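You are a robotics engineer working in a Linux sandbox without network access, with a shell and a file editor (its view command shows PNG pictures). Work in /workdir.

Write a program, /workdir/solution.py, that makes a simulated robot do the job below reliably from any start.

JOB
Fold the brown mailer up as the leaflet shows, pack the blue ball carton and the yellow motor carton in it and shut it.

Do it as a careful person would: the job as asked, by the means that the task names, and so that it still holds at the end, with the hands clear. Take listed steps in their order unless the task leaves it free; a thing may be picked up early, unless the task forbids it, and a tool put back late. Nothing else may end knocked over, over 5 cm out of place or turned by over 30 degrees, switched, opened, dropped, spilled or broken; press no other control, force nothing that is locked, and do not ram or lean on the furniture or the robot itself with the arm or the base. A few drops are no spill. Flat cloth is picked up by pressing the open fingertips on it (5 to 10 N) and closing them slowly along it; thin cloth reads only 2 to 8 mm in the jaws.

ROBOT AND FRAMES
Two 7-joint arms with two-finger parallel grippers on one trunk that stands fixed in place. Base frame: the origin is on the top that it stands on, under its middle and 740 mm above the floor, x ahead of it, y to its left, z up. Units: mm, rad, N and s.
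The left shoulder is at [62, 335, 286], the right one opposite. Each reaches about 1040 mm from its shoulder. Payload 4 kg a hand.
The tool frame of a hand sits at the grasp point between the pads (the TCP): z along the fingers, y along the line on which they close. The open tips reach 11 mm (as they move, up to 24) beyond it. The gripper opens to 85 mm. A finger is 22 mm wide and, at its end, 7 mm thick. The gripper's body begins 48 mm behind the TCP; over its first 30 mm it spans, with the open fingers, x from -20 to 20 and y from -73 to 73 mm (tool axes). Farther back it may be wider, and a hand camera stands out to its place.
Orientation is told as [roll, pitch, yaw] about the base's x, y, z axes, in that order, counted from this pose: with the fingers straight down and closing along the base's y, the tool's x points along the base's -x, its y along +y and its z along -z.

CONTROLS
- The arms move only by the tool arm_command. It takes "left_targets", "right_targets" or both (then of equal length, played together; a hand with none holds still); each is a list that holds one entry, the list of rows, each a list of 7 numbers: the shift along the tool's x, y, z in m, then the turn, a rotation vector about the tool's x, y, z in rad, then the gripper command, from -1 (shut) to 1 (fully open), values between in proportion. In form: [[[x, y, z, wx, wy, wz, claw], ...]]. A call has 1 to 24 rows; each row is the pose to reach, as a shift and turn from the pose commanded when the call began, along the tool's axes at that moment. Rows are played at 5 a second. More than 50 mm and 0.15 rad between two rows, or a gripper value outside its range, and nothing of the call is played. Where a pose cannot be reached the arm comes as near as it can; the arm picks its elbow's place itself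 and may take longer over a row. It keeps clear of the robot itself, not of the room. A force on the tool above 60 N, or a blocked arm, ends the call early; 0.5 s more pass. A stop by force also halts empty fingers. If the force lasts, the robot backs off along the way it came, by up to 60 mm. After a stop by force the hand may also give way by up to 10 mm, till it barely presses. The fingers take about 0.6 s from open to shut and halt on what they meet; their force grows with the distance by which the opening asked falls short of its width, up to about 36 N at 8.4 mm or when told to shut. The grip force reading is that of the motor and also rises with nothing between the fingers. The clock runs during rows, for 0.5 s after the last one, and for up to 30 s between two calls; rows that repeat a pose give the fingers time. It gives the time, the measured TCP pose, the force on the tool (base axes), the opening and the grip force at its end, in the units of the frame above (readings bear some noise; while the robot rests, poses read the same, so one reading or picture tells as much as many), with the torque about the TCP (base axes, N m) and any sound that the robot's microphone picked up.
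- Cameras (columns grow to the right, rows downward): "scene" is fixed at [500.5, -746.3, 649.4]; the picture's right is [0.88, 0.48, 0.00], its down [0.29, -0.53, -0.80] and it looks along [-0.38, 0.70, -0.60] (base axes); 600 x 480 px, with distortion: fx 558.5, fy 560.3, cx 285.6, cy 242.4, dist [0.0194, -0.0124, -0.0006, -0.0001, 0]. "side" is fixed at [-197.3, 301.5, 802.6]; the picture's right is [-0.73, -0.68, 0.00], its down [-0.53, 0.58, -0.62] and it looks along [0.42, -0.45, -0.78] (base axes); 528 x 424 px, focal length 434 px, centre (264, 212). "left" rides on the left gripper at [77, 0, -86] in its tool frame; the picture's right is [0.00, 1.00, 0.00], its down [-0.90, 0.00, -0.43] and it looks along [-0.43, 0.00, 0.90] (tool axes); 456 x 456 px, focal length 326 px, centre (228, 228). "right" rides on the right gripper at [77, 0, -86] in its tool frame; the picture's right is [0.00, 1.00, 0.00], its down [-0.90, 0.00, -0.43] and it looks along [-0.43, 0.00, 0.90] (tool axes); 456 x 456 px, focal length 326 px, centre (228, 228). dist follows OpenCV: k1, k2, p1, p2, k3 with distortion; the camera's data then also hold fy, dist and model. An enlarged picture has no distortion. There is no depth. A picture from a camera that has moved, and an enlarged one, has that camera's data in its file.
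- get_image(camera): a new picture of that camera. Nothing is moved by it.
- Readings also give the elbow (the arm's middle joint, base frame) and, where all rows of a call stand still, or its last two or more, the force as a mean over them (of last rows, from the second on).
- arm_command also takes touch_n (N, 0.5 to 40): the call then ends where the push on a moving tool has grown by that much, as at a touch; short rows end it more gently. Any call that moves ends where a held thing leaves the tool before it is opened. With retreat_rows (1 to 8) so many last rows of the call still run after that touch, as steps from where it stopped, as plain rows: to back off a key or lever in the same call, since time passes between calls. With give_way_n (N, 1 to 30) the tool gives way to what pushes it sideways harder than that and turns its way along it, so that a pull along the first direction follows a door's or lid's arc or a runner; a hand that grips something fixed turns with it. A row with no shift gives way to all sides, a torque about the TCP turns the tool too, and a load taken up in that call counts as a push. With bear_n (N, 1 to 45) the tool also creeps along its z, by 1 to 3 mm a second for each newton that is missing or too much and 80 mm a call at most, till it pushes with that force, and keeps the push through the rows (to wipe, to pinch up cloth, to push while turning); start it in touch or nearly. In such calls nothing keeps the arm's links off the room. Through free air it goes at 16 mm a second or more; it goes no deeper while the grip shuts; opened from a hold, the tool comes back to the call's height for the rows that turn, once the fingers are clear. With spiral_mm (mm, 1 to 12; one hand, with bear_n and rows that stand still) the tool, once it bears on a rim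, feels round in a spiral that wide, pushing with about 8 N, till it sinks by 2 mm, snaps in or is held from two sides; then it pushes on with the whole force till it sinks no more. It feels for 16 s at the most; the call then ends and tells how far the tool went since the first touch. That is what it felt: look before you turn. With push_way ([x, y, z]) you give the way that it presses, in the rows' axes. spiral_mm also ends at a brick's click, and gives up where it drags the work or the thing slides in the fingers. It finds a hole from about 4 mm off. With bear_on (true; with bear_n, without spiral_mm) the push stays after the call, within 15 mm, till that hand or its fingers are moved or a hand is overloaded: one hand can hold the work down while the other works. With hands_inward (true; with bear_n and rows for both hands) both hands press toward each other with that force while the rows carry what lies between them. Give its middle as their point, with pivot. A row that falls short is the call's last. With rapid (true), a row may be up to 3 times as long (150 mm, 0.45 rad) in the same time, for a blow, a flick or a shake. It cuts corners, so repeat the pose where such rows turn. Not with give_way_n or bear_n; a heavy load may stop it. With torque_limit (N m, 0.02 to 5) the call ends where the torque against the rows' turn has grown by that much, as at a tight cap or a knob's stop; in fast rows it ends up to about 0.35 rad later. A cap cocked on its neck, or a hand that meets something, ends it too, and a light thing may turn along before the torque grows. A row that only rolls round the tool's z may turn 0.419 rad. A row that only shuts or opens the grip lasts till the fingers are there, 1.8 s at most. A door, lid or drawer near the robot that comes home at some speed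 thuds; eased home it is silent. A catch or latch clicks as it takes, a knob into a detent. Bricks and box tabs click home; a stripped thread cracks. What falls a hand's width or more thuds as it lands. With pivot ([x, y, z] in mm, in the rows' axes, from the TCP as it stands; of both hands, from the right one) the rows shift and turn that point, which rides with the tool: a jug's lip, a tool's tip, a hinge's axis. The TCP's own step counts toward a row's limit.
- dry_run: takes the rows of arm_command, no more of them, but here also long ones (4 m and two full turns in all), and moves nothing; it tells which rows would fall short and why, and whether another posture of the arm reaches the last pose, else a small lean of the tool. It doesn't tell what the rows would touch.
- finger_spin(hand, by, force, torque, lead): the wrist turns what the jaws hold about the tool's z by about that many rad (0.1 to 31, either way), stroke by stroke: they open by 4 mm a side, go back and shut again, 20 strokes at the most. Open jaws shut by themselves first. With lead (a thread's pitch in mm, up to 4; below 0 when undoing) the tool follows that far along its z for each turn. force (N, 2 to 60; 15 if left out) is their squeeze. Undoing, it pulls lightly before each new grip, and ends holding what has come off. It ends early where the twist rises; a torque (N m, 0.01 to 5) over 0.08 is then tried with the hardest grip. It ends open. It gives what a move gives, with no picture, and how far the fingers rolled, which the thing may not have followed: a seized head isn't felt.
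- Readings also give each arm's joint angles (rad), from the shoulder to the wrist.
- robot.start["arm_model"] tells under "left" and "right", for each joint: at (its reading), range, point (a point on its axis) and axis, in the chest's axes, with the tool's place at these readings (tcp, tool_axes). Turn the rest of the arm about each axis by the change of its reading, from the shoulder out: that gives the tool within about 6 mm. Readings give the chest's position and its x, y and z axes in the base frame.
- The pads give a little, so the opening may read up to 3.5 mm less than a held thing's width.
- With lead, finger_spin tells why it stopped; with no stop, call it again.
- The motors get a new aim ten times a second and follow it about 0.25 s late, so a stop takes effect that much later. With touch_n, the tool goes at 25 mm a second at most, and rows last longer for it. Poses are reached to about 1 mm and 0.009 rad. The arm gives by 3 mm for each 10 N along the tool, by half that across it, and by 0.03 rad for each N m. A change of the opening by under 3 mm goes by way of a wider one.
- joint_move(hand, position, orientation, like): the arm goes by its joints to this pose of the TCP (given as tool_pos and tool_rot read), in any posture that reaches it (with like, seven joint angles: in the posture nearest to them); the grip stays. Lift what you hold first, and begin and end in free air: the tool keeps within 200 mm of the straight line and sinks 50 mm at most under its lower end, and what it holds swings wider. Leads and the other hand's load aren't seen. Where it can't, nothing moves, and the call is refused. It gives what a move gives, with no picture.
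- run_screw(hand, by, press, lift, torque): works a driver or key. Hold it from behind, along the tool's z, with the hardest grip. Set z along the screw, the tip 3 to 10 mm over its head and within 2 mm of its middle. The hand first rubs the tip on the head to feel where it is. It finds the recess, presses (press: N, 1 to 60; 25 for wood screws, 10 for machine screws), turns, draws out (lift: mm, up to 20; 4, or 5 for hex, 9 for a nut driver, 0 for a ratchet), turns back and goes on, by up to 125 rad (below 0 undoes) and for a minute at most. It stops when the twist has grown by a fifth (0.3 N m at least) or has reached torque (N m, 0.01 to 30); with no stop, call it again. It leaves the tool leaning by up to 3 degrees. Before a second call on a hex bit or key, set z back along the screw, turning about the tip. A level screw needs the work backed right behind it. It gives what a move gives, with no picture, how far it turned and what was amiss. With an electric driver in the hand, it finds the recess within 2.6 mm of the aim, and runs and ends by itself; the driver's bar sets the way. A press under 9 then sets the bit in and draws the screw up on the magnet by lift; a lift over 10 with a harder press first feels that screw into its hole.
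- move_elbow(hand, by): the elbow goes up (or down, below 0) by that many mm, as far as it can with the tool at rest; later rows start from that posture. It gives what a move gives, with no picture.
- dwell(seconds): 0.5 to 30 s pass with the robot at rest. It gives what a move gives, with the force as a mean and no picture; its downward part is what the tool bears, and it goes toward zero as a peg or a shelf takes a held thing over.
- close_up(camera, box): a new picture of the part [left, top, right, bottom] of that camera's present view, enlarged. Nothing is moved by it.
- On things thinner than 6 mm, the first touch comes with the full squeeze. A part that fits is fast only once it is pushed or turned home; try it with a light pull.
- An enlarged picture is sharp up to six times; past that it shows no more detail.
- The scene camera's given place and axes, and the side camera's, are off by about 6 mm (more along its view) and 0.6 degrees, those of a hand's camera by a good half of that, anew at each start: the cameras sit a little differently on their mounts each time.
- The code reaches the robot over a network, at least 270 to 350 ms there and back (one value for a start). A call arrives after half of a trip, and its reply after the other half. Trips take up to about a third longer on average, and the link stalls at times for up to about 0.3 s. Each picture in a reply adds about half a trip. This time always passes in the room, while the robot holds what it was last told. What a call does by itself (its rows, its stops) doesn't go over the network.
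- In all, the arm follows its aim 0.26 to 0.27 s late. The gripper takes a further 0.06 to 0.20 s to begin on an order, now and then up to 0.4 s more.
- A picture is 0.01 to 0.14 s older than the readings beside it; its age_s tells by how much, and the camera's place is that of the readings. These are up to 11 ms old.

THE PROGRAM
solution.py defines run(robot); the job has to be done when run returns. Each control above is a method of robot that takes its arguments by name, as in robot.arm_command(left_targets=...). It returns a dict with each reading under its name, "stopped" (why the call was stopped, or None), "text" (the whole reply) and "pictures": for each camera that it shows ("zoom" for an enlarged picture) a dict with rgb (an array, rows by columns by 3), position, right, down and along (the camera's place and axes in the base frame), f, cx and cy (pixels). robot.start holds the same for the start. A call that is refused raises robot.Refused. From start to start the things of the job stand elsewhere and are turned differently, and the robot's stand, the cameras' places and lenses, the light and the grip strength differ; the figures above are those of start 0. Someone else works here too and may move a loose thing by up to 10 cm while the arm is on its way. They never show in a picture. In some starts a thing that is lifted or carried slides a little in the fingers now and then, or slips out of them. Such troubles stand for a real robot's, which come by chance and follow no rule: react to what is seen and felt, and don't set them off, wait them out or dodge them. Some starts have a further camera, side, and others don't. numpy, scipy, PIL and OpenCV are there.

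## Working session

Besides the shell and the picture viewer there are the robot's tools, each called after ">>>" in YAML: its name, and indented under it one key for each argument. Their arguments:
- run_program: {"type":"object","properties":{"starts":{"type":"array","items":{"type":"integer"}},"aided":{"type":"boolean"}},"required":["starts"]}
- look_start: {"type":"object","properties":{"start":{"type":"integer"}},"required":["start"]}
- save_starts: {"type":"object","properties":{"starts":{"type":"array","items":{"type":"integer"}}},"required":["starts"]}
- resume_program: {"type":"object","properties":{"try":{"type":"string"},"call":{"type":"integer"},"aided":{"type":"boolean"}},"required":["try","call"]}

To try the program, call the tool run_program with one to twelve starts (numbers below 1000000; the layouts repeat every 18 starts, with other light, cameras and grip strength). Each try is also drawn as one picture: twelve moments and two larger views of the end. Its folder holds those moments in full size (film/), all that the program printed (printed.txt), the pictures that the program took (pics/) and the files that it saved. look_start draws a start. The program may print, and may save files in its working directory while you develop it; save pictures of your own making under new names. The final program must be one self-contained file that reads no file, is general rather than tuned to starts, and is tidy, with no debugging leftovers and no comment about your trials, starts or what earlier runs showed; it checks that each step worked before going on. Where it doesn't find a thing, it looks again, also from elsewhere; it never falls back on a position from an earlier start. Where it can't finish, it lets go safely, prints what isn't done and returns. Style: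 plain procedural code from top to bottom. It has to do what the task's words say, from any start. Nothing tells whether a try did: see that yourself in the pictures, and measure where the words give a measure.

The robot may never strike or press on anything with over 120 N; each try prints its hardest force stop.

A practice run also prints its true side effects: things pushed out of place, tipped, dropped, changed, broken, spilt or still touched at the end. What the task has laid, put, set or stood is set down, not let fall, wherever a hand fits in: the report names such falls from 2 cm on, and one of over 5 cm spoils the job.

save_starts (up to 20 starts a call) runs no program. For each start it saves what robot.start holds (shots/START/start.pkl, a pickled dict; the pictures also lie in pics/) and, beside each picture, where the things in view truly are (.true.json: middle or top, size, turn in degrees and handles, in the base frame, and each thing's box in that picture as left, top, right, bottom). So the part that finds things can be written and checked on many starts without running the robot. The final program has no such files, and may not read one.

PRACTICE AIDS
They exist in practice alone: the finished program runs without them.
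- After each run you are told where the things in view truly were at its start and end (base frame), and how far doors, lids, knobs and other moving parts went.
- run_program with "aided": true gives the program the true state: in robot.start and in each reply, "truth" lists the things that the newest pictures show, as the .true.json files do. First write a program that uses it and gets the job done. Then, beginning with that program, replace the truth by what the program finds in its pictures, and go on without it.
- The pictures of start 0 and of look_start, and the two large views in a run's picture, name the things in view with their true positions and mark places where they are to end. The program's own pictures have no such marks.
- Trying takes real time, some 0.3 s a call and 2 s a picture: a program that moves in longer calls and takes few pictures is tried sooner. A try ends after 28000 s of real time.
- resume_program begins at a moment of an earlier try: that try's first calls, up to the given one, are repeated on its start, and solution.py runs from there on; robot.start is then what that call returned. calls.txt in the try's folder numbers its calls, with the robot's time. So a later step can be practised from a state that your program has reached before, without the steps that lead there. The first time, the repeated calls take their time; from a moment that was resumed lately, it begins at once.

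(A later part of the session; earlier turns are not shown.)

>>> run_program:
  starts: [55,66,70,65,67,69,58,60,63,62,71,61]
  aided: true

```text
start 55: the program ran to its end; ended at 1138 s after 520 calls; force stops 0; side effects: none; picture: runs/042_start55/film.png
truly, at the start (base frame, mm): brown mailer middle [246.0, -104.0, 2.0], turned 81.0 degrees; blue ball carton middle [267.0, 330.0, 13.0], turned 109.0 degrees; brown mailer inside top [242.0, -104.0, 3.0], turned 81.0 degrees; yellow motor carton middle [197.0, 299.0, 14.0], turned 119.0 degrees; brown mailer front wall middle [329.0, -117.0, 2.0], turned to -0.0 degrees (shut 90.0, open 0.0); brown mailer right front ear middle [345.0, -5.0, 2.0], turned to -0.0 degrees (shut 90.0, open 0.0); brown mailer left front ear middle [311.0, -229.0, 2.0], turned to -0.0 degrees (shut 90.0, open 0.0); order tray middle [232.0, 315.0, 5.0], turned 114.0 degrees; brown mailer right outer wall middle [265.0, 18.0, 2.0], turned to 0.0 degrees (shut 90.0, open 0.0); brown mailer right wall top middle [270.0, 52.0, 2.0], turned to -0.0 degrees (shut 90.0, open 0.0); brown mailer left outer wall middle [227.0, -227.0, 2.0], turned to 0.0 degrees (shut 90.0, open 0.0); brown mailer right inner wall middle [275.0, 85.0, 2.0], turned to -0.0 degrees (shut 90.0, open 0.0); brown mailer left wall top middle [222.0, -260.0, 2.0], turned to -0.0 degrees (shut 90.0, open 0.0); brown mailer back wall middle [162.0, -91.0, 2.0], turned to -0.0 degrees (shut 90.0, open 0.0); brown mailer right back ear middle [181.0, 21.0, 2.0], turned to 0.0 degrees (shut 90.0, open 0.0); brown mailer left inner wall middle [217.0, -293.0, 2.0], turned to -0.0 degrees (shut 90.0, open 0.0)
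truly, at the end (base frame, mm): brown mailer left wall top middle [311.0, -213.0, 63.0], turned to 89.5 degrees (shut 90.0, open 0.0); brown mailer left lid wing middle [301.0, -212.0, 38.0], turned to 95.7 degrees (shut 90.0, open 0.0); brown mailer left outer wall middle [314.0, -213.0, 32.0], turned to 89.5 degrees (shut 90.0, open 0.0); brown mailer left inner wall middle [307.0, -212.0, 33.0], turned to 89.8 degrees (shut 90.0, open 0.0); brown mailer back wall middle [214.0, -253.0, 32.0], turned to 91.3 degrees (shut 90.0, open 0.0); brown mailer lid middle [222.0, -200.0, 60.0], turned to 91.3 degrees (shut 90.0, open 0.0); brown mailer right wall top middle [133.0, -188.0, 63.0], turned to 88.5 degrees (shut 90.0, open 0.0); brown mailer tuck flap middle [229.0, -149.0, 31.0], turned to 88.3 degrees (shut 90.0, open 0.0); brown mailer front wall middle [229.0, -146.0, 32.0], turned to 89.1 degrees (shut 90.0, open 0.0); brown mailer right inner wall middle [136.0, -188.0, 33.0], turned to 90.8 degrees (shut 90.0, open 0.0); order tray middle [232.0, 315.0, 5.0], turned 114.0 degrees; brown mailer right outer wall middle [129.0, -187.0, 32.0], turned to 89.5 degrees (shut 90.0, open 0.0)
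truly, parts that move: brown mailer front wall turns from 90 (shut) to 0 (open) degrees: -0 at the start, -0 to 140.5 on the way, 89.1 at the end; brown mailer right front ear turns from 90 (shut) to 0 (open) degrees: -0 at the start, -11.7 to 142.2 on the way, 89.5 at the end; brown mailer left front ear turns from 90 (shut) to 0 (open) degrees: -0 at the start, -11.7 to 151.4 on the way, 89.5 at the end; brown mailer right outer wall turns from 90 (shut) to 0 (open) degrees: 0 at the start, -0.2 to 90.4 on the way, 89.5 at the end; brown mailer right wall top turns from 90 (shut) to 0 (open) degrees: -0 at the start, -0 to 98 on the way, 88.5 at the end; brown mailer left outer wall turns from 90 (shut) to 0 (open) degrees: 0 at the start, -1.5 to 90.4 on the way, 89.5 at the end; brown mailer right inner wall turns from 90 (shut) to 0 (open) degrees: -0 at the start, -0 to 110.4 on the way, 90.8 at the end; brown mailer left wall top turns from 90 (shut) to 0 (open) degrees: -0 at the start, -0 to 99 on the way, 89.5 at the end
#35 t74 survey; #60 t142 raise_front; Trying again, since the mailer was not found, or does not look as it should.
MISS; MISS; Trying again, since the card is not between the fingers.
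#125 t314 lift_lid; MISS; Trying again, since the mailer has been moved.
MISS; MISS; #173 t420 raise_back; #200 t477 fold_ears; #233 t550 fold_ears; #282 t656 roll_side; #316 t727 roll_side; #350 t793 pack; Trying again, since the fingers came down on something beside the yellow carton.
#397 t874 pack; #436 t951 fold_wing; #459 t1005 fold_wing; #518 t1130 shut_lid; The mailer is folded, packed and shut.

start 66: the program ran to its end; ended at 1184 s after 510 calls; force stops 0; side effects: none; picture: runs/042_start66/film.png
truly, at the start (base frame, mm): brown mailer middle [223.0, -202.0, 2.0], turned 99.0 degrees; blue ball carton middle [226.0, 159.0, 13.0], turned -128.0 degrees; brown mailer inside top [219.0, -202.0, 3.0], turned 99.0 degrees; yellow motor carton middle [290.0, 117.0, 14.0], turned -119.0 degrees; brown mailer left front ear middle [322.0, -302.0, 2.0], turned to -0.0 degrees (shut 90.0, open 0.0); brown mailer front wall middle [306.0, -189.0, 2.0], turned to -0.0 degrees (shut 90.0, open 0.0); brown mailer left outer wall middle [241.0, -324.0, 2.0], turned to 0.0 degrees (shut 90.0, open 0.0); brown mailer left wall top middle [246.0, -358.0, 2.0], turned to -0.0 degrees (shut 90.0, open 0.0); brown mailer left inner wall middle [251.0, -391.0, 2.0], turned to -0.0 degrees (shut 90.0, open 0.0); brown mailer right front ear middle [288.0, -77.0, 2.0], turned to -0.0 degrees (shut 90.0, open 0.0); brown mailer left back ear middle [158.0, -326.0, 2.0], turned to 0.0 degrees (shut 90.0, open 0.0); brown mailer back wall middle [139.0, -214.0, 2.0], turned to -0.0 degrees (shut 90.0, open 0.0); brown mailer right outer wall middle [205.0, -79.0, 2.0], turned to 0.0 degrees (shut 90.0, open 0.0); order tray middle [258.0, 138.0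, 5.0], turned -123.0 degrees; brown mailer right wall top middle [200.0, -46.0, 2.0], turned to -0.0 degrees (shut 90.0, open 0.0); brown mailer right back ear middle [124.0, -102.0, 2.0], turned to 0.0 degrees (shut 90.0, open 0.0)
truly, at the end (base frame, mm): brown mailer middle [253.0, -175.0, 2.0], turned 178.0 degrees; brown mailer left wall top middle [343.0, -178.0, 63.0], turned to 88.5 degrees (shut 90.0, open 0.0); brown mailer back wall middle [251.0, -228.0, 32.0], turned to 91.3 degrees (shut 90.0, open 0.0); brown mailer lid middle [253.0, -175.0, 60.0], turned to 91.3 degrees (shut 90.0, open 0.0); order tray middle [258.0, 138.0, 5.0], turned -123.0 degrees; brown mailer left lid wing middle [332.0, -178.0, 38.0], turned to 98.5 degrees (shut 90.0, open 0.0); brown mailer left inner wall middle [339.0, -178.0, 33.0], turned to 90.8 degrees (shut 90.0, open 0.0); brown mailer left outer wall middle [346.0, -178.0, 32.0], turned to 89.5 degrees (shut 90.0, open 0.0); brown mailer right wall top middle [163.0, -172.0, 62.0], turned to 92.3 degrees (shut 90.0, open 0.0); brown mailer right lid wing middle [174.0, -174.0, 38.0], turned to 96.9 degrees (shut 90.0, open 0.0); brown mailer front wall middle [255.0, -121.0, 32.0], turned to 89.1 degrees (shut 90.0, open 0.0); brown mailer right inner wall middle [167.0, -172.0, 32.0], turned to 87.0 degrees (shut 90.0, open 0.0); brown mailer tuck flap middle [255.0, -124.0, 31.0], turned to 88.3 degrees (shut 90.0, open 0.0); brown mailer right outer wall middle [159.0, -172.0, 32.0], turned to 89.6 degrees (shut 90.0, open 0.0)
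truly, parts that move: brown mailer left front ear turns from 90 (shut) to 0 (open) degrees: -0 at the start, -11.3 to 149 on the way, 89.5 at the end; brown mailer front wall turns from 90 (shut) to 0 (open) degrees: -0 at the start, -0 to 140.3 on the way, 89.1 at the end; brown mailer left outer wall turns from 90 (shut) to 0 (open) degrees: 0 at the start, -2.1 to 90.4 on the way, 89.5 at the end; brown mailer left wall top turns from 90 (shut) to 0 (open) degrees: -0 at the start, -0 to 98.8 on the way, 88.5 at the end; brown mailer left inner wall turns from 90 (shut) to 0 (open) degrees: -0 at the start, -0 to 109.1 on the way, 90.8 at the end; brown mailer right front ear turns from 90 (shut) to 0 (open) degrees: -0 at the start, -11.3 to 143.7 on the way, 89.5 at the end; brown mailer left back ear turns from 90 (shut) to 0 (open) degrees: 0 at the start, -57.9 to 147.6 on the way, 89.5 at the end; brown mailer back wall turns from 90 (shut) to 0 (open) degrees: -0 at the start, -0.7 to 156.6 on the way, 91.3 at the end
#35 t68 survey; #60 t150 raise_front; MISS; Trying again, since a fold has sprung back.
MISS; MISS; Trying again, since the card is not between the fingers.
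#123 t326 lift_lid; #164 t422 raise_back; #192 t481 fold_ears; #227 t565 fold_ears; #273 t671 roll_side; #308 t749 roll_side; #344 t828 pack; #372 t880 pack; #412 t964 fold_wing; #449 t1046 fold_wing; #508 t1173 shut_lid; The mailer is folded, packed and shut.

start 70: the program ran to its end; ended at 1133 s after 494 calls; force stops 0; side effects: none; picture: runs/042_start70/film.png
truly, at the start (base frame, mm): brown mailer middle [273.0, -153.0, 2.0], turned 77.0 degrees; blue ball carton middle [226.0, 251.0, 13.0], turned -78.0 degrees; brown mailer inside top [269.0, -152.0, 3.0], turned 77.0 degrees; yellow motor carton middle [299.0, 273.0, 14.0], turned -68.0 degrees; brown mailer front wall middle [355.0, -172.0, 2.0], turned to -0.0 degrees (shut 90.0, open 0.0); brown mailer right front ear middle [380.0, -61.0, 2.0], turned to -0.0 degrees (shut 90.0, open 0.0); brown mailer left front ear middle [329.0, -283.0, 2.0], turned to -0.0 degrees (shut 90.0, open 0.0); brown mailer right outer wall middle [301.0, -32.0, 2.0], turned to 0.0 degrees (shut 90.0, open 0.0); order tray middle [262.0, 262.0, 5.0], turned -73.0 degrees; brown mailer left outer wall middle [245.0, -274.0, 2.0], turned to 0.0 degrees (shut 90.0, open 0.0); brown mailer right wall top middle [309.0, 1.0, 2.0], turned to -0.0 degrees (shut 90.0, open 0.0); brown mailer left wall top middle [238.0, -307.0, 2.0], turned to -0.0 degrees (shut 90.0, open 0.0); brown mailer right inner wall middle [316.0, 33.0, 2.0], turned to -0.0 degrees (shut 90.0, open 0.0); brown mailer back wall middle [191.0, -134.0, 2.0], turned to -0.0 degrees (shut 90.0, open 0.0); brown mailer right back ear middle [218.0, -24.0, 2.0], turned to 0.0 degrees (shut 90.0, open 0.0); brown mailer left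 inner wall middle [230.0, -339.0, 2.0], turned to -0.0 degrees (shut 90.0, open 0.0)
truly, at the end (base frame, mm): brown mailer middle [284.0, -391.0, 2.0], turned 9.0 degrees; brown mailer left wall top middle [195.0, -406.0, 63.0], turned to 86.8 degrees (shut 90.0, open 0.0); brown mailer front wall middle [293.0, -445.0, 32.0], turned to 89.1 degrees (shut 90.0, open 0.0); brown mailer lid middle [284.0, -391.0, 60.0], turned to 91.3 degrees (shut 90.0, open 0.0); brown mailer tuck flap middle [293.0, -442.0, 31.0], turned to 88.3 degrees (shut 90.0, open 0.0); brown mailer left inner wall middle [199.0, -406.0, 33.0], turned to 92.5 degrees (shut 90.0, open 0.0); brown mailer left outer wall middle [192.0, -407.0, 32.0], turned to 89.6 degrees (shut 90.0, open 0.0); brown mailer right wall top middle [373.0, -377.0, 62.0], turned to 92.2 degrees (shut 90.0, open 0.0); order tray middle [262.0, 262.0, 5.0], turned -73.0 degrees; brown mailer back wall middle [276.0, -339.0, 32.0], turned to 91.3 degrees (shut 90.0, open 0.0); brown mailer right inner wall middle [370.0, -377.0, 32.0], turned to 87.1 degrees (shut 90.0, open 0.0); brown mailer right outer wall middle [377.0, -376.0, 32.0], turned to 89.6 degrees (shut 90.0, open 0.0)
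truly, parts that move: brown mailer front wall turns from 90 (shut) to 0 (open) degrees: -0 at the start, -0 to 141 on the way, 89.1 at the end; brown mailer right front ear turns from 90 (shut) to 0 (open) degrees: -0 at the start, -12.6 to 145.7 on the way, 89.5 at the end; brown mailer left front ear turns from 90 (shut) to 0 (open) degrees: -0 at the start, -12.6 to 143.2 on the way, 89.5 at the end; brown mailer right outer wall turns from 90 (shut) to 0 (open) degrees: 0 at the start, -0.2 to 90.5 on the way, 89.6 at the end; brown mailer left outer wall turns from 90 (shut) to 0 (open) degrees: 0 at the start, -2 to 90.4 on the way, 89.6 at the end; brown mailer right wall top turns from 90 (shut) to 0 (open) degrees: -0 at the start, -0 to 98.6 on the way, 92.2 at the end; brown mailer left wall top turns from 90 (shut) to 0 (open) degrees: -0 at the start, -0 to 98.1 on the way, 86.8 at the end; brown mailer right inner wall turns from 90 (shut) to 0 (open) degrees: -0 at the start, -0 to 107.8 on the way, 87.1 at the end
#35 t66 survey; #60 t145 raise_front; MISS; Trying again, since a fold has sprung back.
MISS; MISS; Trying again, since the card is not between the fingers.
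#121 t290 lift_lid; #148 t360 raise_back; #175 t422 fold_ears; #206 t496 fold_ears; #256 t602 roll_side; #291 t683 roll_side; #325 t760 pack; #354 t818 pack; #393 t899 fold_wing; #433 t994 fold_wing; #492 t1120 shut_lid; The mailer is folded, packed and shut.

start 65: the program ran to its end; ended at 634 s after 237 calls; force stops 0; side effects: none; picture: runs/042_start65/film.png
truly, at the start (base frame, mm): brown mailer middle [38.0, -157.0, 2.0], turned -93.0 degrees; blue ball carton middle [133.0, -586.0, 13.0], turned -108.0 degrees; brown mailer inside top [42.0, -157.0, 3.0], turned -93.0 degrees; yellow motor carton middle [207.0, -604.0, 14.0], turned -98.0 degrees; mailer leaflet middle [422.0, -35.0, 133.0], turned -74.0 degrees; order tray middle [170.0, -595.0, 5.0], turned -103.0 degrees; brown mailer tuck flap middle [285.0, -170.0, 2.0], turned to -0.0 degrees (shut 90.0, open 0.0); brown mailer left lid wing middle [211.0, -62.0, 2.0], turned to 0.0 degrees (shut 90.0, open 0.0); brown mailer lid middle [206.0, -166.0, 2.0], turned to -0.0 degrees (shut 90.0, open 0.0); brown mailer left back ear middle [127.0, -48.0, 2.0], turned to 0.0 degrees (shut 90.0, open 0.0); brown mailer back wall middle [123.0, -162.0, 2.0], turned to -0.0 degrees (shut 90.0, open 0.0); brown mailer right lid wing middle [201.0, -270.0, 2.0], turned to 0.0 degrees (shut 90.0, open 0.0); brown mailer right inner wall middle [28.0, -348.0, 2.0], turned to -0.0 degrees (shut 90.0, open 0.0); brown mailer left outer wall middle [45.0, -33.0, 2.0], turned to 0.0 degrees (shut 90.0, open 0.0); brown mailer left wall top middle [47.0, 0.0, 2.0], turned to -0.0 degrees (shut 90.0, open 0.0); brown mailer left inner wall middle [48.0, 34.0, 2.0], turned to -0.0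 degrees (shut 90.0, open 0.0)
truly, at the end (base frame, mm): brown mailer middle [277.0, 400.0, 29.0], turned 49.0 degrees; blue ball carton middle [133.0, -586.0, 13.0], turned -108.0 degrees; brown mailer inside top [273.0, 403.0, 28.0], turned 49.0 degrees; yellow motor carton middle [207.0, -604.0, 14.0], turned -98.0 degrees; mailer leaflet middle [422.0, -35.0, 133.0], turned -74.0 degrees; brown mailer left front ear middle [231.0, 290.0, 84.0], turned to -0.9 degrees (shut 90.0, open 0.0); brown mailer front wall middle [304.0, 377.0, 85.0], turned to 80.6 degrees (shut 90.0, open 0.0); brown mailer left outer wall middle [196.0, 306.0, 29.0], turned to 0.3 degrees (shut 90.0, open 0.0); brown mailer left wall top middle [174.0, 281.0, 30.0], turned to 1.0 degrees (shut 90.0, open 0.0); brown mailer left inner wall middle [152.0, 256.0, 31.0], turned to 1.1 degrees (shut 90.0, open 0.0); brown mailer right front ear middle [378.0, 463.0, 84.0], turned to -0.7 degrees (shut 90.0, open 0.0); brown mailer left back ear middle [145.0, 363.0, 3.0], turned to 1.3 degrees (shut 90.0, open 0.0); brown mailer right outer wall middle [357.0, 495.0, 29.0], turned to 0.1 degrees (shut 90.0, open 0.0); brown mailer back wall middle [218.0, 451.0, 2.0], turned to 30.6 degrees (shut 90.0, open 0.0)
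truly, parts that move: brown mailer tuck flap turns from 90 (shut) to 0 (open) degrees: -0 at the start, -0 to 2.3 on the way, 1.3 at the end; brown mailer left lid wing turns from 90 (shut) to 0 (open) degrees: 0 at the start, -1.5 to 0.6 on the way, -0.9 at the end; brown mailer lid turns from 90 (shut) to 0 (open) degrees: -0 at the start, -0.4 to 9.3 on the way, -0.4 at the end; brown mailer left back ear turns from 90 (shut) to 0 (open) degrees: 0 at the start, 0 to 1.4 on the way, 1.3 at the end; brown mailer back wall turns from 90 (shut) to 0 (open) degrees: -0 at the start, -0.7 to 73.1 on the way, 30.6 at the end; brown mailer right lid wing turns from 90 (shut) to 0 (open) degrees: 0 at the start, 0 to 0.2 on the way, 0.2 at the end; brown mailer right inner wall turns from 90 (shut) to 0 (open) degrees: -0 at the start, -0 to 0.1 on the way, 0.1 at the end; brown mailer left outer wall turns from 90 (shut) to 0 (open) degrees: 0 at the start, 0 to 2.7 on the way, 0.3 at the end
#37 t74 survey; #92 t202 raise_front; Trying again, since the mailer was not found, or does not look as it should.
MISS; Trying again, since the mailer was not found, or does not look as it should.
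Trying again, since the mailer was not found, or does not look as it should.
Trying again, since the mailer was not found, or does not look as it should.
Stopped, since the mailer was not found, or does not look as it should. Not done: lifting the lid, raising the back wall, folding in the first two ears, folding in the other two ears, locking the first side wall, locking the other side wall, packing the blue carton, packing the yellow carton, folding the first wing, folding the other wing, shutting the lid.

start 67: the program ran to its end; ended at 406 s after 155 calls; force stops 0; side effects: spares mailer on the floor; picture: runs/042_start67/film.png
truly, at the start (base frame, mm): brown mailer middle [167.0, -169.0, 2.0], turned 42.0 degrees; blue ball carton middle [429.0, 180.0, 13.0], turned 121.0 degrees; brown mailer inside top [164.0, -166.0, 3.0], turned 42.0 degrees; yellow motor carton middle [367.0, 135.0, 14.0], turned 130.0 degrees; order tray middle [398.0, 158.0, 5.0], turned 126.0 degrees; brown mailer right front ear middle [307.0, -154.0, 2.0], turned to -0.0 degrees (shut 90.0, open 0.0); brown mailer right inner wall middle [308.0, -40.0, 2.0], turned to -0.0 degrees (shut 90.0, open 0.0); brown mailer front wall middle [223.0, -231.0, 2.0], turned to -0.0 degrees (shut 90.0, open 0.0); brown mailer right wall top middle [283.0, -63.0, 2.0], turned to -0.0 degrees (shut 90.0, open 0.0); brown mailer right outer wall middle [258.0, -86.0, 2.0], turned to 0.0 degrees (shut 90.0, open 0.0); brown mailer right back ear middle [195.0, -31.0, 2.0], turned to 0.0 degrees (shut 90.0, open 0.0); brown mailer right lid wing middle [131.0, 25.0, 2.0], turned to 0.0 degrees (shut 90.0, open 0.0); brown mailer left front ear middle [138.0,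 -307.0, 2.0], turned to -0.0 degrees (shut 90.0, open 0.0)
truly, at the end (base frame, mm): brown mailer middle [726.0, -581.0, -709.0], turned -111.0 degrees; blue ball carton middle [429.0, 180.0, 13.0], turned 121.0 degrees; brown mailer inside top [729.0, -582.0, -709.0], turned -111.0 degrees; yellow motor carton middle [367.0, 135.0, 14.0], turned 130.0 degrees; order tray middle [398.0, 158.0, 5.0], turned 126.0 degrees
truly, parts that move: brown mailer right front ear turns from 90 (shut) to 0 (open) degrees: -0 at the start, -15 to -0 on the way, -0.9 at the end; brown mailer right inner wall turns from 90 (shut) to 0 (open) degrees: -0 at the start, -0 to 0.3 on the way, 0.3 at the end; brown mailer front wall turns from 90 (shut) to 0 (open) degrees: -0 at the start, -0 to 142.1 on the way, 89.1 at the end; brown mailer right wall top turns from 90 (shut) to 0 (open) degrees: -0 at the start, -0 to 0.4 on the way, 0.4 at the end; brown mailer right outer wall turns from 90 (shut) to 0 (open) degrees: 0 at the start, 0 to 0.6 on the way, 0.2 at the end; brown mailer right back ear turns from 90 (shut) to 0 (open) degrees: 0 at the start, 0 to 0.3 on the way, 0.3 at the end; brown mailer right lid wing turns from 90 (shut) to 0 (open) degrees: 0 at the start, 0 to 0.4 on the way, 0.4 at the end; brown mailer left front ear turns from 90 (shut) to 0 (open) degrees: -0 at the start, -15 to -0 on the way, -0.8 at the end
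#37 t72 survey; #72 t164 raise_front; MISS; Trying again, since a fold has sprung back.
MISS; MISS; Trying again, since the card is not between the fingers.
Trying again, since the mailer was not found, or does not look as it should.
Trying again, since the mailer was not found, or does not look as it should.
Stopped, since the mailer was not found, or does not look as it should. Not done: lifting the lid, raising the back wall, folding in the first two ears, folding in the other two ears, locking the first side wall, locking the other side wall, packing the blue carton, packing the yellow carton, folding the first wing, folding the other wing, shutting the lid.

start 69: the program ran to its end; ended at 1414 s after 628 calls; force stops 0; side effects: none; picture: runs/042_start69/film.png
truly, at the start (base frame, mm): brown mailer middle [48.0, -158.0, 2.0], turned -92.0 degrees; blue ball carton middle [262.0, -527.0, 13.0], turned 5.0 degrees; brown mailer inside top [52.0, -158.0, 3.0], turned -92.0 degrees; yellow motor carton middle [249.0, -452.0, 14.0], turned 14.0 degrees; brown mailer left lid wing middle [219.0, -60.0, 2.0], turned to 0.0 degrees (shut 90.0, open 0.0); mailer leaflet middle [454.0, -242.0, 133.0], turned -92.0 degrees; brown mailer tuck flap middle [294.0, -167.0, 2.0], turned to -0.0 degrees (shut 90.0, open 0.0); brown mailer lid middle [215.0, -164.0, 2.0], turned to -0.0 degrees (shut 90.0, open 0.0); brown mailer left back ear middle [135.0, -47.0, 2.0], turned to 0.0 degrees (shut 90.0, open 0.0); brown mailer back wall middle [132.0, -161.0, 2.0], turned to -0.0 degrees (shut 90.0, open 0.0); order tray middle [256.0, -490.0, 5.0], turned 10.0 degrees; brown mailer right lid wing middle [212.0, -268.0, 2.0], turned to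 0.0 degrees (shut 90.0, open 0.0); brown mailer left wall top middle [53.0, 0.0, 2.0], turned to -0.0 degrees (shut 90.0, open 0.0); brown mailer left inner wall middle [55.0, 33.0, 2.0], turned to -0.0 degrees (shut 90.0, open 0.0); brown mailer left outer wall middle [52.0, -34.0, 2.0], turned to 0.0 degrees (shut 90.0, open 0.0); brown mailer right back ear middle [127.0, -275.0, 2.0], turned to 0.0 degrees (shut 90.0, open 0.0)
truly, at the end (base frame, mm): mailer leaflet middle [454.0, -242.0, 133.0], turned -92.0 degrees; brown mailer right wall top middle [311.0, 200.0, 63.0], turned to 87.5 degrees (shut 90.0, open 0.0); brown mailer right lid wing middle [300.0, 201.0, 39.0], turned to 98.3 degrees (shut 90.0, open 0.0); brown mailer back wall middle [219.0, 251.0, 32.0], turned to 91.3 degrees (shut 90.0, open 0.0); brown mailer lid middle [221.0, 197.0, 61.0], turned to 90.4 degrees (shut 90.0, open 0.0); brown mailer right outer wall middle [314.0, 201.0, 32.0], turned to 89.5 degrees (shut 90.0, open 0.0); brown mailer right inner wall middle [307.0, 200.0, 33.0], turned to 91.9 degrees (shut 90.0, open 0.0); brown mailer left wall top middle [131.0, 194.0, 62.0], turned to 93.5 degrees (shut 90.0, open 0.0); brown mailer left lid wing middle [141.0, 195.0, 39.0], turned to 96.1 degrees (shut 90.0, open 0.0); brown mailer front wall middle [223.0, 143.0, 32.0], turned to 89.1 degrees (shut 90.0, open 0.0); brown mailer left inner wall middle [134.0, 194.0, 32.0], turned to 85.8 degrees (shut 90.0, open 0.0); brown mailer left outer wall middle [127.0, 194.0, 32.0], turned to 89.6 degrees (shut 90.0, open 0.0)
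truly, parts that move: brown mailer left lid wing turns from 90 (shut) to 0 (open) degrees: 0 at the start, 0 to 164.1 on the way, 96.1 at the end; brown mailer tuck flap turns from 90 (shut) to 0 (open) degrees: -0 at the start, -4.8 to 114.4 on the way, 89.2 at the end; brown mailer lid turns from 90 (shut) to 0 (open) degrees: -0 at the start, -3.3 to 90.4 on the way, 90.4 at the end; brown mailer left back ear turns from 90 (shut) to 0 (open) degrees: 0 at the start, -57.9 to 153 on the way, 89.5 at the end; brown mailer back wall turns from 90 (shut) to 0 (open) degrees: -0 at the start, -0.5 to 156.7 on the way, 91.3 at the end; brown mailer right lid wing turns from 90 (shut) to 0 (open) degrees: 0 at the start, 0 to 167.5 on the way, 98.3 at the end; brown mailer left wall top turns from 90 (shut) to 0 (open) degrees: -0 at the start, -0 to 99.7 on the way, 93.5 at the end; brown mailer left inner wall turns from 90 (shut) to 0 (open) degrees: -0 at the start, -0 to 100.5 on the way, 85.8 at the end
#36 t74 survey; #91 t201 raise_front; Trying again, since the mailer was not found, or does not look as it should.
MISS; MISS; Trying again, since the card is not between the fingers.
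#193 t475 lift_lid; #235 t561 raise_back; #262 t619 fold_ears; #302 t706 fold_ears; #356 t857 roll_side; #398 t958 roll_side; #451 t1063 pack; #484 t1124 pack; #524 t1202 fold_wing; #565 t1286 fold_wing; #626 t1405 shut_lid; The mailer is folded, packed and shut.

start 58: the program ran to its end; ended at 356 s after 131 calls; force stops 0; side effects: none; picture: runs/042_start58/film.png
truly, at the start (base frame, mm): brown mailer middle [223.0, -61.0, 2.0], turned 72.0 degrees; blue ball carton middle [403.0, 282.0, 13.0], turned -122.0 degrees; brown mailer inside top [220.0, -60.0, 3.0], turned 72.0 degrees; yellow motor carton middle [471.0, 247.0, 14.0], turned -112.0 degrees; order tray middle [437.0, 265.0, 5.0], turned -117.0 degrees; brown mailer right front ear middle [337.0, 21.0, 2.0], turned to -0.0 degrees (shut 90.0, open 0.0); brown mailer front wall middle [303.0, -87.0, 2.0], turned to -0.0 degrees (shut 90.0, open 0.0); brown mailer right inner wall middle [282.0, 120.0, 2.0], turned to -0.0 degrees (shut 90.0, open 0.0); brown mailer right outer wall middle [261.0, 57.0, 2.0], turned to 0.0 degrees (shut 90.0, open 0.0); brown mailer right wall top middle [272.0, 89.0, 2.0], turned to -0.0 degrees (shut 90.0, open 0.0); brown mailer left front ear middle [268.0, -195.0, 2.0], turned to -0.0 degrees (shut 90.0, open 0.0); brown mailer right back ear middle [179.0, 72.0, 2.0], turned to 0.0 degrees (shut 90.0, open 0.0); brown mailer back wall middle [143.0, -36.0, 2.0], turned to -0.0 degrees (shut 90.0, open 0.0); brown mailer left outer wall middle [185.0, -180.0, 2.0], turned to 0.0 degrees (shut 90.0, open 0.0); brown mailer left wall top middle [175.0, -212.0, 2.0], turned to -0.0 degrees (shut 90.0, open 0.0); brown mailer left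 back ear middle [109.0, -144.0, 2.0], turned to 0.0 degrees (shut 90.0, open 0.0)
truly, at the end (base frame, mm): brown mailer middle [252.0, -70.0, 29.0], turned -154.0 degrees; blue ball carton middle [403.0, 282.0, 13.0], turned -122.0 degrees; brown mailer inside top [254.0, -74.0, 29.0], turned -154.0 degrees; yellow motor carton middle [471.0, 247.0, 14.0], turned -112.0 degrees; brown mailer left front ear middle [338.0, 12.0, 84.0], turned to -0.9 degrees (shut 90.0, open 0.0); brown mailer front wall middle [236.0, -38.0, 85.0], turned to 79.7 degrees (shut 90.0, open 0.0); brown mailer left lid wing middle [416.0, -170.0, 2.0], turned to 0.1 degrees (shut 90.0, open 0.0); brown mailer left back ear middle [387.0, -89.0, 2.0], turned to 1.2 degrees (shut 90.0, open 0.0); brown mailer left outer wall middle [364.0, -17.0, 30.0], turned to 0.3 degrees (shut 90.0, open 0.0); brown mailer left wall top middle [394.0, -2.0, 30.0], turned to 0.9 degrees (shut 90.0, open 0.0); brown mailer left inner wall middle [425.0, 12.0, 31.0], turned to 1.0 degrees (shut 90.0, open 0.0); brown mailer lid middle [321.0, -215.0, 2.0], turned to -0.3 degrees (shut 90.0, open 0.0); order tray middle [437.0, 265.0, 5.0], turned -117.0 degrees; brown mailer back wall middle [285.0, -140.0, 2.0], turned to 30.4 degrees (shut 90.0, open 0.0); brown mailer tuck flap middle [356.0, -286.0, 2.0], turned to 1.3 degrees (shut 90.0, open 0.0); brown mailer right front ear middle [134.0, -87.0, 84.0], turned to -0.7 degrees (shut 90.0, open 0.0)
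truly, parts that move: brown mailer right front ear turns from 90 (shut) to 0 (open) degrees: -0 at the start, -11.1 to -0 on the way, -0.7 at the end; brown mailer front wall turns from 90 (shut) to 0 (open) degrees: -0 at the start, -0 to 140.2 on the way, 79.7 at the end; brown mailer right inner wall turns from 90 (shut) to 0 (open) degrees: -0 at the start, -0 to 0.1 on the way, 0.1 at the end; brown mailer right outer wall turns from 90 (shut) to 0 (open) degrees: 0 at the start, 0 to 0.3 on the way, 0.3 at the end; brown mailer right wall top turns from 90 (shut) to 0 (open) degrees: -0 at the start, -0 to 0.2 on the way, 0.2 at the end; brown mailer left front ear turns from 90 (shut) to 0 (open) degrees: -0 at the start, -11.1 to -0 on the way, -0.9 at the end; brown mailer right back ear turns from 90 (shut) to 0 (open) degrees: 0 at the start, 0 to 0.1 on the way, 0.1 at the end; brown mailer back wall turns from 90 (shut) to 0 (open) degrees: -0 at the start, -0.6 to 72.8 on the way, 30.4 at the end
#37 t67 survey; #61 t134 raise_front; Trying again, since the mailer was not found, or does not look as it should.
Trying again, since the mailer was not found, or does not look as it should.
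Trying again, since the mailer was not found, or does not look as it should.
Trying again, since the mailer was not found, or does not look as it should.
Stopped, since the mailer was not found, or does not look as it should. Not done: lifting the lid, raising the back wall, folding in the first two ears, folding in the other two ears, locking the first side wall, locking the other side wall, packing the blue carton, packing the yellow carton, folding the first wing, folding the other wing, shutting the lid.

start 60: the program ran to its end; ended at 390 s after 157 calls; force stops 0; side effects: none; picture: runs/042_start60/film.png
truly, at the start (base frame, mm): brown mailer middle [189.0, -193.0, 2.0], turned 37.0 degrees; blue ball carton middle [457.0, 121.0, 13.0], turned -57.0 degrees; brown mailer inside top [187.0, -190.0, 3.0], turned 37.0 degrees; yellow motor carton middle [517.0, 167.0, 14.0], turned -48.0 degrees; brown mailer right front ear middle [330.0, -192.0, 2.0], turned to -0.0 degrees (shut 90.0, open 0.0); order tray middle [487.0, 144.0, 5.0], turned -52.0 degrees; brown mailer right inner wall middle [343.0, -79.0, 2.0], turned to -0.0 degrees (shut 90.0, open 0.0); brown mailer right wall top middle [316.0, -99.0, 2.0], turned to -0.0 degrees (shut 90.0, open 0.0); brown mailer right outer wall middle [289.0, -119.0, 2.0], turned to 0.0 degrees (shut 90.0, open 0.0); brown mailer front wall middle [240.0, -261.0, 2.0], turned to -0.0 degrees (shut 90.0, open 0.0); brown mailer right back ear middle [231.0, -59.0, 2.0], turned to 0.0 degrees (shut 90.0, open 0.0); brown mailer left front ear middle [148.0, -328.0, 2.0], turned to -0.0 degrees (shut 90.0, open 0.0); brown mailer right lid wing middle [173.0, 4.0, 2.0], turned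 to 0.0 degrees (shut 90.0, open 0.0); brown mailer back wall middle [139.0, -125.0, 2.0], turned to -0.0 degrees (shut 90.0, open 0.0)
truly, at the end (base frame, mm): brown mailer middle [364.0, -277.0, -672.0], turned -109.0 degrees; blue ball carton middle [457.0, 121.0, 13.0], turned -57.0 degrees; brown mailer inside top [360.0, -276.0, -673.0], turned -109.0 degrees; yellow motor carton middle [517.0, 167.0, 14.0], turned -48.0 degrees; order tray middle [487.0, 144.0, 5.0], turned -52.0 degrees
truly, parts that move: brown mailer right front ear turns from 90 (shut) to 0 (open) degrees: -0 at the start, -14.3 to -0 on the way, -1.3 at the end; brown mailer right inner wall turns from 90 (shut) to 0 (open) degrees: -0 at the start, -0 to 0.4 on the way, 0.4 at the end; brown mailer right wall top turns from 90 (shut) to 0 (open) degrees: -0 at the start, -0 to 0.6 on the way, 0.6 at the end; brown mailer right outer wall turns from 90 (shut) to 0 (open) degrees: 0 at the start, 0 to 0.6 on the way, 0.1 at the end; brown mailer front wall turns from 90 (shut) to 0 (open) degrees: -0 at the start, -0 to 141.8 on the way, 89.4 at the end; brown mailer right back ear turns from 90 (shut) to 0 (open) degrees: 0 at the start, 0 to 0.5 on the way, 0.5 at the end; brown mailer left front ear turns from 90 (shut) to 0 (open) degrees: -0 at the start, -14.3 to -0 on the way, -1 at the end; brown mailer right lid wing turns from 90 (shut) to 0 (open) degrees: 0 at the start, -0.1 to 0.2 on the way, 0.2 at the end
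#36 t68 survey; #75 t168 raise_front; MISS; Trying again, since a fold has sprung back.
MISS; MISS; Trying again, since the card is not between the fingers.
Trying again, since the mailer was not found, or does not look as it should.
Trying again, since the mailer was not found, or does not look as it should.
Stopped, since the mailer was not found, or does not look as it should. Not done: lifting the lid, raising the back wall, folding in the first two ears, folding in the other two ears, locking the first side wall, locking the other side wall, packing the blue carton, packing the yellow carton, folding the first wing, folding the other wing, shutting the lid.

start 63: the program ran to its end; ended at 1222 s after 548 calls; force stops 0; side effects: none; picture: runs/042_start63/film.png
truly, at the start (base frame, mm): brown mailer middle [149.0, 158.0, 2.0], turned 51.0 degrees; blue ball carton middle [97.0, 605.0, 13.0], turned -146.0 degrees; brown mailer inside top [145.0, 160.0, 3.0], turned 51.0 degrees; yellow motor carton middle [144.0, 546.0, 14.0], turned -137.0 degrees; order tray middle [121.0, 576.0, 5.0], turned -142.0 degrees; brown mailer front wall middle [214.0, 105.0, 2.0], turned to -0.0 degrees (shut 90.0, open 0.0); brown mailer right front ear middle [285.0, 194.0, 2.0], turned to -0.0 degrees (shut 90.0, open 0.0); brown mailer left front ear middle [142.0, 17.0, 2.0], turned to -0.0 degrees (shut 90.0, open 0.0); brown mailer right outer wall middle [226.0, 254.0, 2.0], turned to 0.0 degrees (shut 90.0, open 0.0); brown mailer right wall top middle [248.0, 281.0, 2.0], turned to -0.0 degrees (shut 90.0, open 0.0); brown mailer right inner wall middle [268.0, 307.0, 2.0], turned to -0.0 degrees (shut 90.0, open 0.0); brown mailer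 left outer wall middle [71.0, 61.0, 2.0], turned to 0.0 degrees (shut 90.0, open 0.0); brown mailer right lid wing middle [83.0, 344.0, 2.0], turned to 0.0 degrees (shut 90.0, open 0.0); brown mailer left wall top middle [49.0, 35.0, 2.0], turned to -0.0 degrees (shut 90.0, open 0.0)
truly, at the end (base frame, mm): brown mailer middle [206.0, 48.0, 2.0], turned -117.0 degrees; brown mailer right wall top middle [165.0, -32.0, 63.0], turned to 87.7 degrees (shut 90.0, open 0.0); brown mailer right outer wall middle [163.0, -35.0, 32.0], turned to 89.5 degrees (shut 90.0, open 0.0); brown mailer back wall middle [254.0, 24.0, 32.0], turned to 91.3 degrees (shut 90.0, open 0.0); brown mailer right inner wall middle [167.0, -29.0, 33.0], turned to 91.6 degrees (shut 90.0, open 0.0); brown mailer lid middle [206.0, 48.0, 60.0], turned to 91.3 degrees (shut 90.0, open 0.0); brown mailer left wall top middle [248.0, 128.0, 62.0], turned to 92.6 degrees (shut 90.0, open 0.0); brown mailer front wall middle [158.0, 73.0, 32.0], turned to 89.1 degrees (shut 90.0, open 0.0); brown mailer left lid wing middle [243.0, 118.0, 38.0], turned to 97.2 degrees (shut 90.0, open 0.0); brown mailer left inner wall middle [246.0, 125.0, 32.0], turned to 86.7 degrees (shut 90.0, open 0.0); brown mailer left outer wall middle [249.0, 131.0, 32.0], turned to 89.6 degrees (shut 90.0, open 0.0)
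truly, parts that move: brown mailer front wall turns from 90 (shut) to 0 (open) degrees: -0 at the start, -0 to 138.5 on the way, 89.1 at the end; brown mailer right front ear turns from 90 (shut) to 0 (open) degrees: -0 at the start, -7.5 to 140.9 on the way, 89.5 at the end; brown mailer left front ear turns from 90 (shut) to 0 (open) degrees: -0 at the start, -7.5 to 148.4 on the way, 89.5 at the end; brown mailer right outer wall turns from 90 (shut) to 0 (open) degrees: 0 at the start, -0.4 to 90.4 on the way, 89.5 at the end; brown mailer right wall top turns from 90 (shut) to 0 (open) degrees: -0 at the start, -0.1 to 98.8 on the way, 87.7 at the end; brown mailer right inner wall turns from 90 (shut) to 0 (open) degrees: -0 at the start, -0.1 to 109.1 on the way, 91.6 at the end; brown mailer left outer wall turns from 90 (shut) to 0 (open) degrees: 0 at the start, -0.1 to 90.4 on the way, 89.6 at the end; brown mailer right lid wing turns from 90 (shut) to 0 (open) degrees: 0 at the start, 0 to 164.7 on the way, 96.3 at the end
#35 t70 survey; Trying again, since a fold has sprung back.
#107 t268 raise_front; MISS; Trying again, since a fold has sprung back.
MISS; Trying again, since the card is not between the fingers.
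#183 t476 lift_lid; #228 t570 raise_back; #254 t624 fold_ears; #289 t702 fold_ears; #322 t772 roll_side; #363 t854 roll_side; #393 t913 pack; #418 t954 pack; #442 t1005 fold_wing; #481 t1091 fold_wing; #546 t1213 shut_lid; The mailer is folded, packed and shut.

start 62: the program ran to its end; ended at 1092 s after 495 calls; force stops 0; side effects: none; picture: runs/042_start62/film.png
truly, at the start (base frame, mm): brown mailer middle [260.0, -197.0, 2.0], turned 85.0 degrees; blue ball carton middle [82.0, 139.0, 13.0], turned 67.0 degrees; brown mailer inside top [256.0, -197.0, 3.0], turned 85.0 degrees; yellow motor carton middle [10.0, 162.0, 14.0], turned 77.0 degrees; brown mailer left front ear middle [333.0, -318.0, 2.0], turned to -0.0 degrees (shut 90.0, open 0.0); brown mailer right front ear middle [353.0, -91.0, 2.0], turned to -0.0 degrees (shut 90.0, open 0.0); brown mailer left inner wall middle [243.0, -388.0, 2.0], turned to -0.0 degrees (shut 90.0, open 0.0); brown mailer left wall top middle [246.0, -355.0, 2.0], turned to -0.0 degrees (shut 90.0, open 0.0); brown mailer left outer wall middle [249.0, -321.0, 2.0], turned to 0.0 degrees (shut 90.0, open 0.0); brown mailer right inner wall middle [276.0, -7.0, 2.0], turned to -0.0 degrees (shut 90.0, open 0.0); brown mailer right wall top middle [274.0, -40.0, 2.0], turned to -0.0 degrees (shut 90.0, open 0.0); brown mailer right outer wall middle [271.0, -74.0, 2.0], turned to 0.0 degrees (shut 90.0, open 0.0); brown mailer front wall middle [344.0, -205.0, 2.0], turned to -0.0 degrees (shut 90.0, open 0.0)
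truly, at the end (base frame, mm): brown mailer left wall top middle [320.0, -206.0, 63.0], turned to 87.4 degrees (shut 90.0, open 0.0); brown mailer left lid wing middle [309.0, -205.0, 38.0], turned to 97.9 degrees (shut 90.0, open 0.0); brown mailer left outer wall middle [323.0, -206.0, 32.0], turned to 89.5 degrees (shut 90.0, open 0.0); brown mailer left inner wall middle [316.0, -205.0, 33.0], turned to 92.0 degrees (shut 90.0, open 0.0); brown mailer back wall middle [224.0, -247.0, 32.0], turned to 91.3 degrees (shut 90.0, open 0.0); brown mailer lid middle [231.0, -194.0, 60.0], turned to 91.3 degrees (shut 90.0, open 0.0); brown mailer right wall top middle [141.0, -182.0, 63.0], turned to 87.4 degrees (shut 90.0, open 0.0); brown mailer tuck flap middle [238.0, -143.0, 31.0], turned to 88.3 degrees (shut 90.0, open 0.0); brown mailer front wall middle [238.0, -140.0, 32.0], turned to 89.1 degrees (shut 90.0, open 0.0); brown mailer right lid wing middle [152.0, -184.0, 38.0], turned to 97.1 degrees (shut 90.0, open 0.0); brown mailer right inner wall middle [145.0, -183.0, 33.0], turned to 91.9 degrees (shut 90.0, open 0.0); brown mailer right outer wall middle [138.0, -182.0, 32.0], turned to 89.5 degrees (shut 90.0, open 0.0)
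truly, parts that move: brown mailer left front ear turns from 90 (shut) to 0 (open) degrees: -0 at the start, -13.2 to 149.6 on the way, 89.5 at the end; brown mailer right front ear turns from 90 (shut) to 0 (open) degrees: -0 at the start, -13.2 to 143.8 on the way, 89.5 at the end; brown mailer left inner wall turns from 90 (shut) to 0 (open) degrees: -0 at the start, -0 to 109.9 on the way, 92 at the end; brown mailer left wall top turns from 90 (shut) to 0 (open) degrees: -0 at the start, -0 to 97.9 on the way, 87.4 at the end; brown mailer left outer wall turns from 90 (shut) to 0 (open) degrees: 0 at the start, -0.4 to 90.4 on the way, 89.5 at the end; brown mailer right inner wall turns from 90 (shut) to 0 (open) degrees: -0 at the start, -0 to 109 on the way, 91.9 at the end; brown mailer right wall top turns from 90 (shut) to 0 (open) degrees: -0 at the start, -0 to 98.5 on the way, 87.4 at the end; brown mailer right outer wall turns from 90 (shut) to 0 (open) degrees: 0 at the start, -0.1 to 90.4 on the way, 89.5 at the end
#36 t77 survey; #61 t148 raise_front; #93 t224 lift_lid; #118 t284 raise_back; #144 t344 fold_ears; #179 t420 fold_ears; #229 t536 roll_side; #270 t624 roll_side; #307 t696 pack; #353 t782 pack; #392 t872 fold_wing; #432 t960 fold_wing; #493 t1083 shut_lid; The mailer is folded, packed and shut.

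start 71: the program ran to its end; ended at 1101 s after 503 calls; force stops 0; side effects: none; picture: runs/042_start71/film.png
truly, at the start (base frame, mm): brown mailer middle [297.0, -142.0, 2.0], turned 73.0 degrees; blue ball carton middle [191.0, 200.0, 13.0], turned -11.0 degrees; brown mailer inside top [293.0, -141.0, 3.0], turned 73.0 degrees; yellow motor carton middle [199.0, 275.0, 14.0], turned -2.0 degrees; brown mailer front wall middle [377.0, -167.0, 2.0], turned to -0.0 degrees (shut 90.0, open 0.0); brown mailer right front ear middle [410.0, -58.0, 2.0], turned to -0.0 degrees (shut 90.0, open 0.0); brown mailer right outer wall middle [334.0, -24.0, 2.0], turned to 0.0 degrees (shut 90.0, open 0.0); brown mailer left front ear middle [343.0, -275.0, 2.0], turned to -0.0 degrees (shut 90.0, open 0.0); brown mailer right wall top middle [344.0, 9.0, 2.0], turned to -0.0 degrees (shut 90.0, open 0.0); brown mailer right inner wall middle [353.0, 40.0, 2.0], turned to -0.0 degrees (shut 90.0, open 0.0); brown mailer left outer wall middle [260.0, -261.0, 2.0], turned to 0.0 degrees (shut 90.0, open 0.0); brown mailer back wall middle [216.0, -117.0, 2.0], turned to -0.0 degrees (shut 90.0, open 0.0); brown mailer right back ear middle [251.0, -9.0, 2.0], turned to 0.0 degrees (shut 90.0, open 0.0); brown mailer left wall top middle [250.0, -293.0, 2.0], turned to -0.0 degrees (shut 90.0, open 0.0); brown mailer left back ear middle [184.0, -226.0, 2.0], turned to 0.0 degrees (shut 90.0, open 0.0); brown mailer left inner wall middle [241.0, -325.0, 2.0], turned to -0.0 degrees (shut 90.0, open 0.0)
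truly, at the end (base frame, mm): brown mailer middle [301.0, -146.0, 2.0], turned 178.0 degrees; brown mailer back wall middle [299.0, -199.0, 32.0], turned to 91.3 degrees (shut 90.0, open 0.0); brown mailer left wall top middle [391.0, -149.0, 63.0], turned to 88.9 degrees (shut 90.0, open 0.0); brown mailer lid middle [301.0, -146.0, 60.0], turned to 91.3 degrees (shut 90.0, open 0.0); brown mailer front wall middle [303.0, -91.0, 32.0], turned to 89.1 degrees (shut 90.0, open 0.0); brown mailer tuck flap middle [303.0, -94.0, 31.0], turned to 88.3 degrees (shut 90.0, open 0.0); brown mailer left lid wing middle [381.0, -149.0, 38.0], turned to 96.4 degrees (shut 90.0, open 0.0); brown mailer left inner wall middle [387.0, -149.0, 33.0], turned to 90.5 degrees (shut 90.0, open 0.0); brown mailer left outer wall middle [395.0, -149.0, 32.0], turned to 89.5 degrees (shut 90.0, open 0.0); brown mailer right wall top middle [211.0, -142.0, 63.0], turned to 90.8 degrees (shut 90.0, open 0.0); order tray middle [195.0, 237.0, 5.0], turned -6.0 degrees; brown mailer right inner wall middle [215.0, -142.0, 32.0], turned to 88.5 degrees (shut 90.0, open 0.0); brown mailer right outer wall middle [208.0, -142.0, 32.0], turned to 89.5 degrees (shut 90.0, open 0.0)
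truly, parts that move: brown mailer front wall turns from 90 (shut) to 0 (open) degrees: -0 at the start, -0 to 141.2 on the way, 89.1 at the end; brown mailer right front ear turns from 90 (shut) to 0 (open) degrees: -0 at the start, -13.1 to 143.1 on the way, 89.5 at the end; brown mailer right outer wall turns from 90 (shut) to 0 (open) degrees: 0 at the start, -0.2 to 90.4 on the way, 89.5 at the end; brown mailer left front ear turns from 90 (shut) to 0 (open) degrees: -0 at the start, -13.1 to 146.1 on the way, 89.5 at the end; brown mailer right wall top turns from 90 (shut) to 0 (open) degrees: -0 at the start, -0 to 98.9 on the way, 90.8 at the end; brown mailer right inner wall turns from 90 (shut) to 0 (open) degrees: -0 at the start, -0 to 108 on the way, 88.5 at the end; brown mailer left outer wall turns from 90 (shut) to 0 (open) degrees: 0 at the start, -0.2 to 90.4 on the way, 89.5 at the end; brown mailer back wall turns from 90 (shut) to 0 (open) degrees: -0 at the start, -0.7 to 160 on the way, 91.3 at the end
#35 t66 survey; #60 t145 raise_front; Trying again, since the mailer was not found, or does not look as it should.
MISS; Trying again, since the card is not between the fingers.
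MISS; #128 t319 lift_lid; #168 t403 raise_back; #195 t460 fold_ears; #229 t535 fold_ears; #258 t601 roll_side; #299 t692 roll_side; #327 t746 pack; #360 t807 pack; #401 t894 fold_wing; #441 t977 fold_wing; #501 t1092 shut_lid; The mailer is folded, packed and shut.

start 61: the program ran to its end; ended at 1079 s after 518 calls; force stops 0; side effects: none; picture: runs/042_start61/film.png
truly, at the start (base frame, mm): brown mailer middle [265.0, 201.0, 2.0], turned 96.0 degrees; blue ball carton middle [171.0, 616.0, 13.0], turned 146.0 degrees; brown mailer inside top [261.0, 200.0, 3.0], turned 96.0 degrees; yellow motor carton middle [133.0, 549.0, 14.0], turned 155.0 degrees; order tray middle [152.0, 583.0, 5.0], turned 150.0 degrees; brown mailer left front ear middle [360.0, 97.0, 2.0], turned to -0.0 degrees (shut 90.0, open 0.0); brown mailer left wall top middle [282.0, 44.0, 2.0], turned to -0.0 degrees (shut 90.0, open 0.0); brown mailer left outer wall middle [279.0, 78.0, 2.0], turned to 0.0 degrees (shut 90.0, open 0.0); brown mailer left inner wall middle [286.0, 11.0, 2.0], turned to -0.0 degrees (shut 90.0, open 0.0); brown mailer front wall middle [349.0, 210.0, 2.0], turned to -0.0 degrees (shut 90.0, open 0.0); brown mailer left back ear middle [195.0, 79.0, 2.0], turned to 0.0 degrees (shut 90.0, open 0.0); brown mailer back wall middle [181.0, 192.0, 2.0], turned to -0.0 degrees (shut 90.0, open 0.0); brown mailer left lid wing middle [110.0, 79.0, 2.0], turned to 0.0 degrees (shut 90.0, open 0.0); brown mailer right front ear middle [336.0, 323.0, 2.0], turned to -0.0 degrees (shut 90.0, open 0.0); brown mailer right inner wall middle [245.0, 391.0, 2.0], turned to -0.0 degrees (shut 90.0, open 0.0); brown mailer right outer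 wall middle [252.0, 324.0, 2.0], turned to 0.0 degrees (shut 90.0, open 0.0)
truly, at the end (base frame, mm): brown mailer middle [246.0, 174.0, 2.0], turned -2.0 degrees; brown mailer right wall top middle [337.0, 172.0, 63.0], turned to 90.1 degrees (shut 90.0, open 0.0); brown mailer back wall middle [248.0, 228.0, 32.0], turned to 91.3 degrees (shut 90.0, open 0.0); brown mailer lid middle [246.0, 175.0, 60.0], turned to 91.3 degrees (shut 90.0, open 0.0); brown mailer right lid wing middle [325.0, 173.0, 38.0], turned to 99.4 degrees (shut 90.0, open 0.0); brown mailer right inner wall middle [333.0, 172.0, 33.0], turned to 89.2 degrees (shut 90.0, open 0.0); brown mailer right outer wall middle [340.0, 172.0, 32.0], turned to 89.5 degrees (shut 90.0, open 0.0); brown mailer left wall top middle [156.0, 177.0, 63.0], turned to 90.4 degrees (shut 90.0, open 0.0); order tray middle [152.0, 583.0, 5.0], turned 150.0 degrees; brown mailer left inner wall middle [160.0, 177.0, 33.0], turned to 88.9 degrees (shut 90.0, open 0.0); brown mailer front wall middle [245.0, 120.0, 32.0], turned to 89.1 degrees (shut 90.0, open 0.0); brown mailer tuck flap middle [245.0, 123.0, 31.0], turned to 88.3 degrees (shut 90.0, open 0.0); brown mailer left outer wall middle [153.0, 177.0, 32.0], turned to 89.5 degrees (shut 90.0, open 0.0)
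truly, parts that move: brown mailer left front ear turns from 90 (shut) to 0 (open) degrees: -0 at the start, -11.8 to 142.8 on the way, 89.5 at the end; brown mailer left wall top turns from 90 (shut) to 0 (open) degrees: -0 at the start, -0 to 98.7 on the way, 90.4 at the end; brown mailer left outer wall turns from 90 (shut) to 0 (open) degrees: 0 at the start, -0.2 to 90.4 on the way, 89.5 at the end; brown mailer left inner wall turns from 90 (shut) to 0 (open) degrees: -0 at the start, -0 to 109.3 on the way, 88.9 at the end; brown mailer front wall turns from 90 (shut) to 0 (open) degrees: -0 at the start, -0 to 140.6 on the way, 89.1 at the end; brown mailer left back ear turns from 90 (shut) to 0 (open) degrees: 0 at the start, -56.4 to 149.3 on the way, 89.5 at the end; brown mailer back wall turns from 90 (shut) to 0 (open) degrees: -0 at the start, -0.3 to 156.2 on the way, 91.3 at the end; brown mailer left lid wing turns from 90 (shut) to 0 (open) degrees: 0 at the start, 0 to 165.6 on the way, 97 at the end
#35 t69 survey; #59 t132 raise_front; MISS; Trying again, since a fold has sprung back.
MISS; MISS; Trying again, since the card is not between the fingers.
#138 t314 lift_lid; #163 t377 raise_back; #190 t435 fold_ears; #225 t513 fold_ears; #273 t611 roll_side; #316 t693 roll_side; #348 t750 pack; #375 t798 pack; #415 t868 fold_wing; #454 t948 fold_wing; #516 t1070 shut_lid; The mailer is folded, packed and shut.
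```

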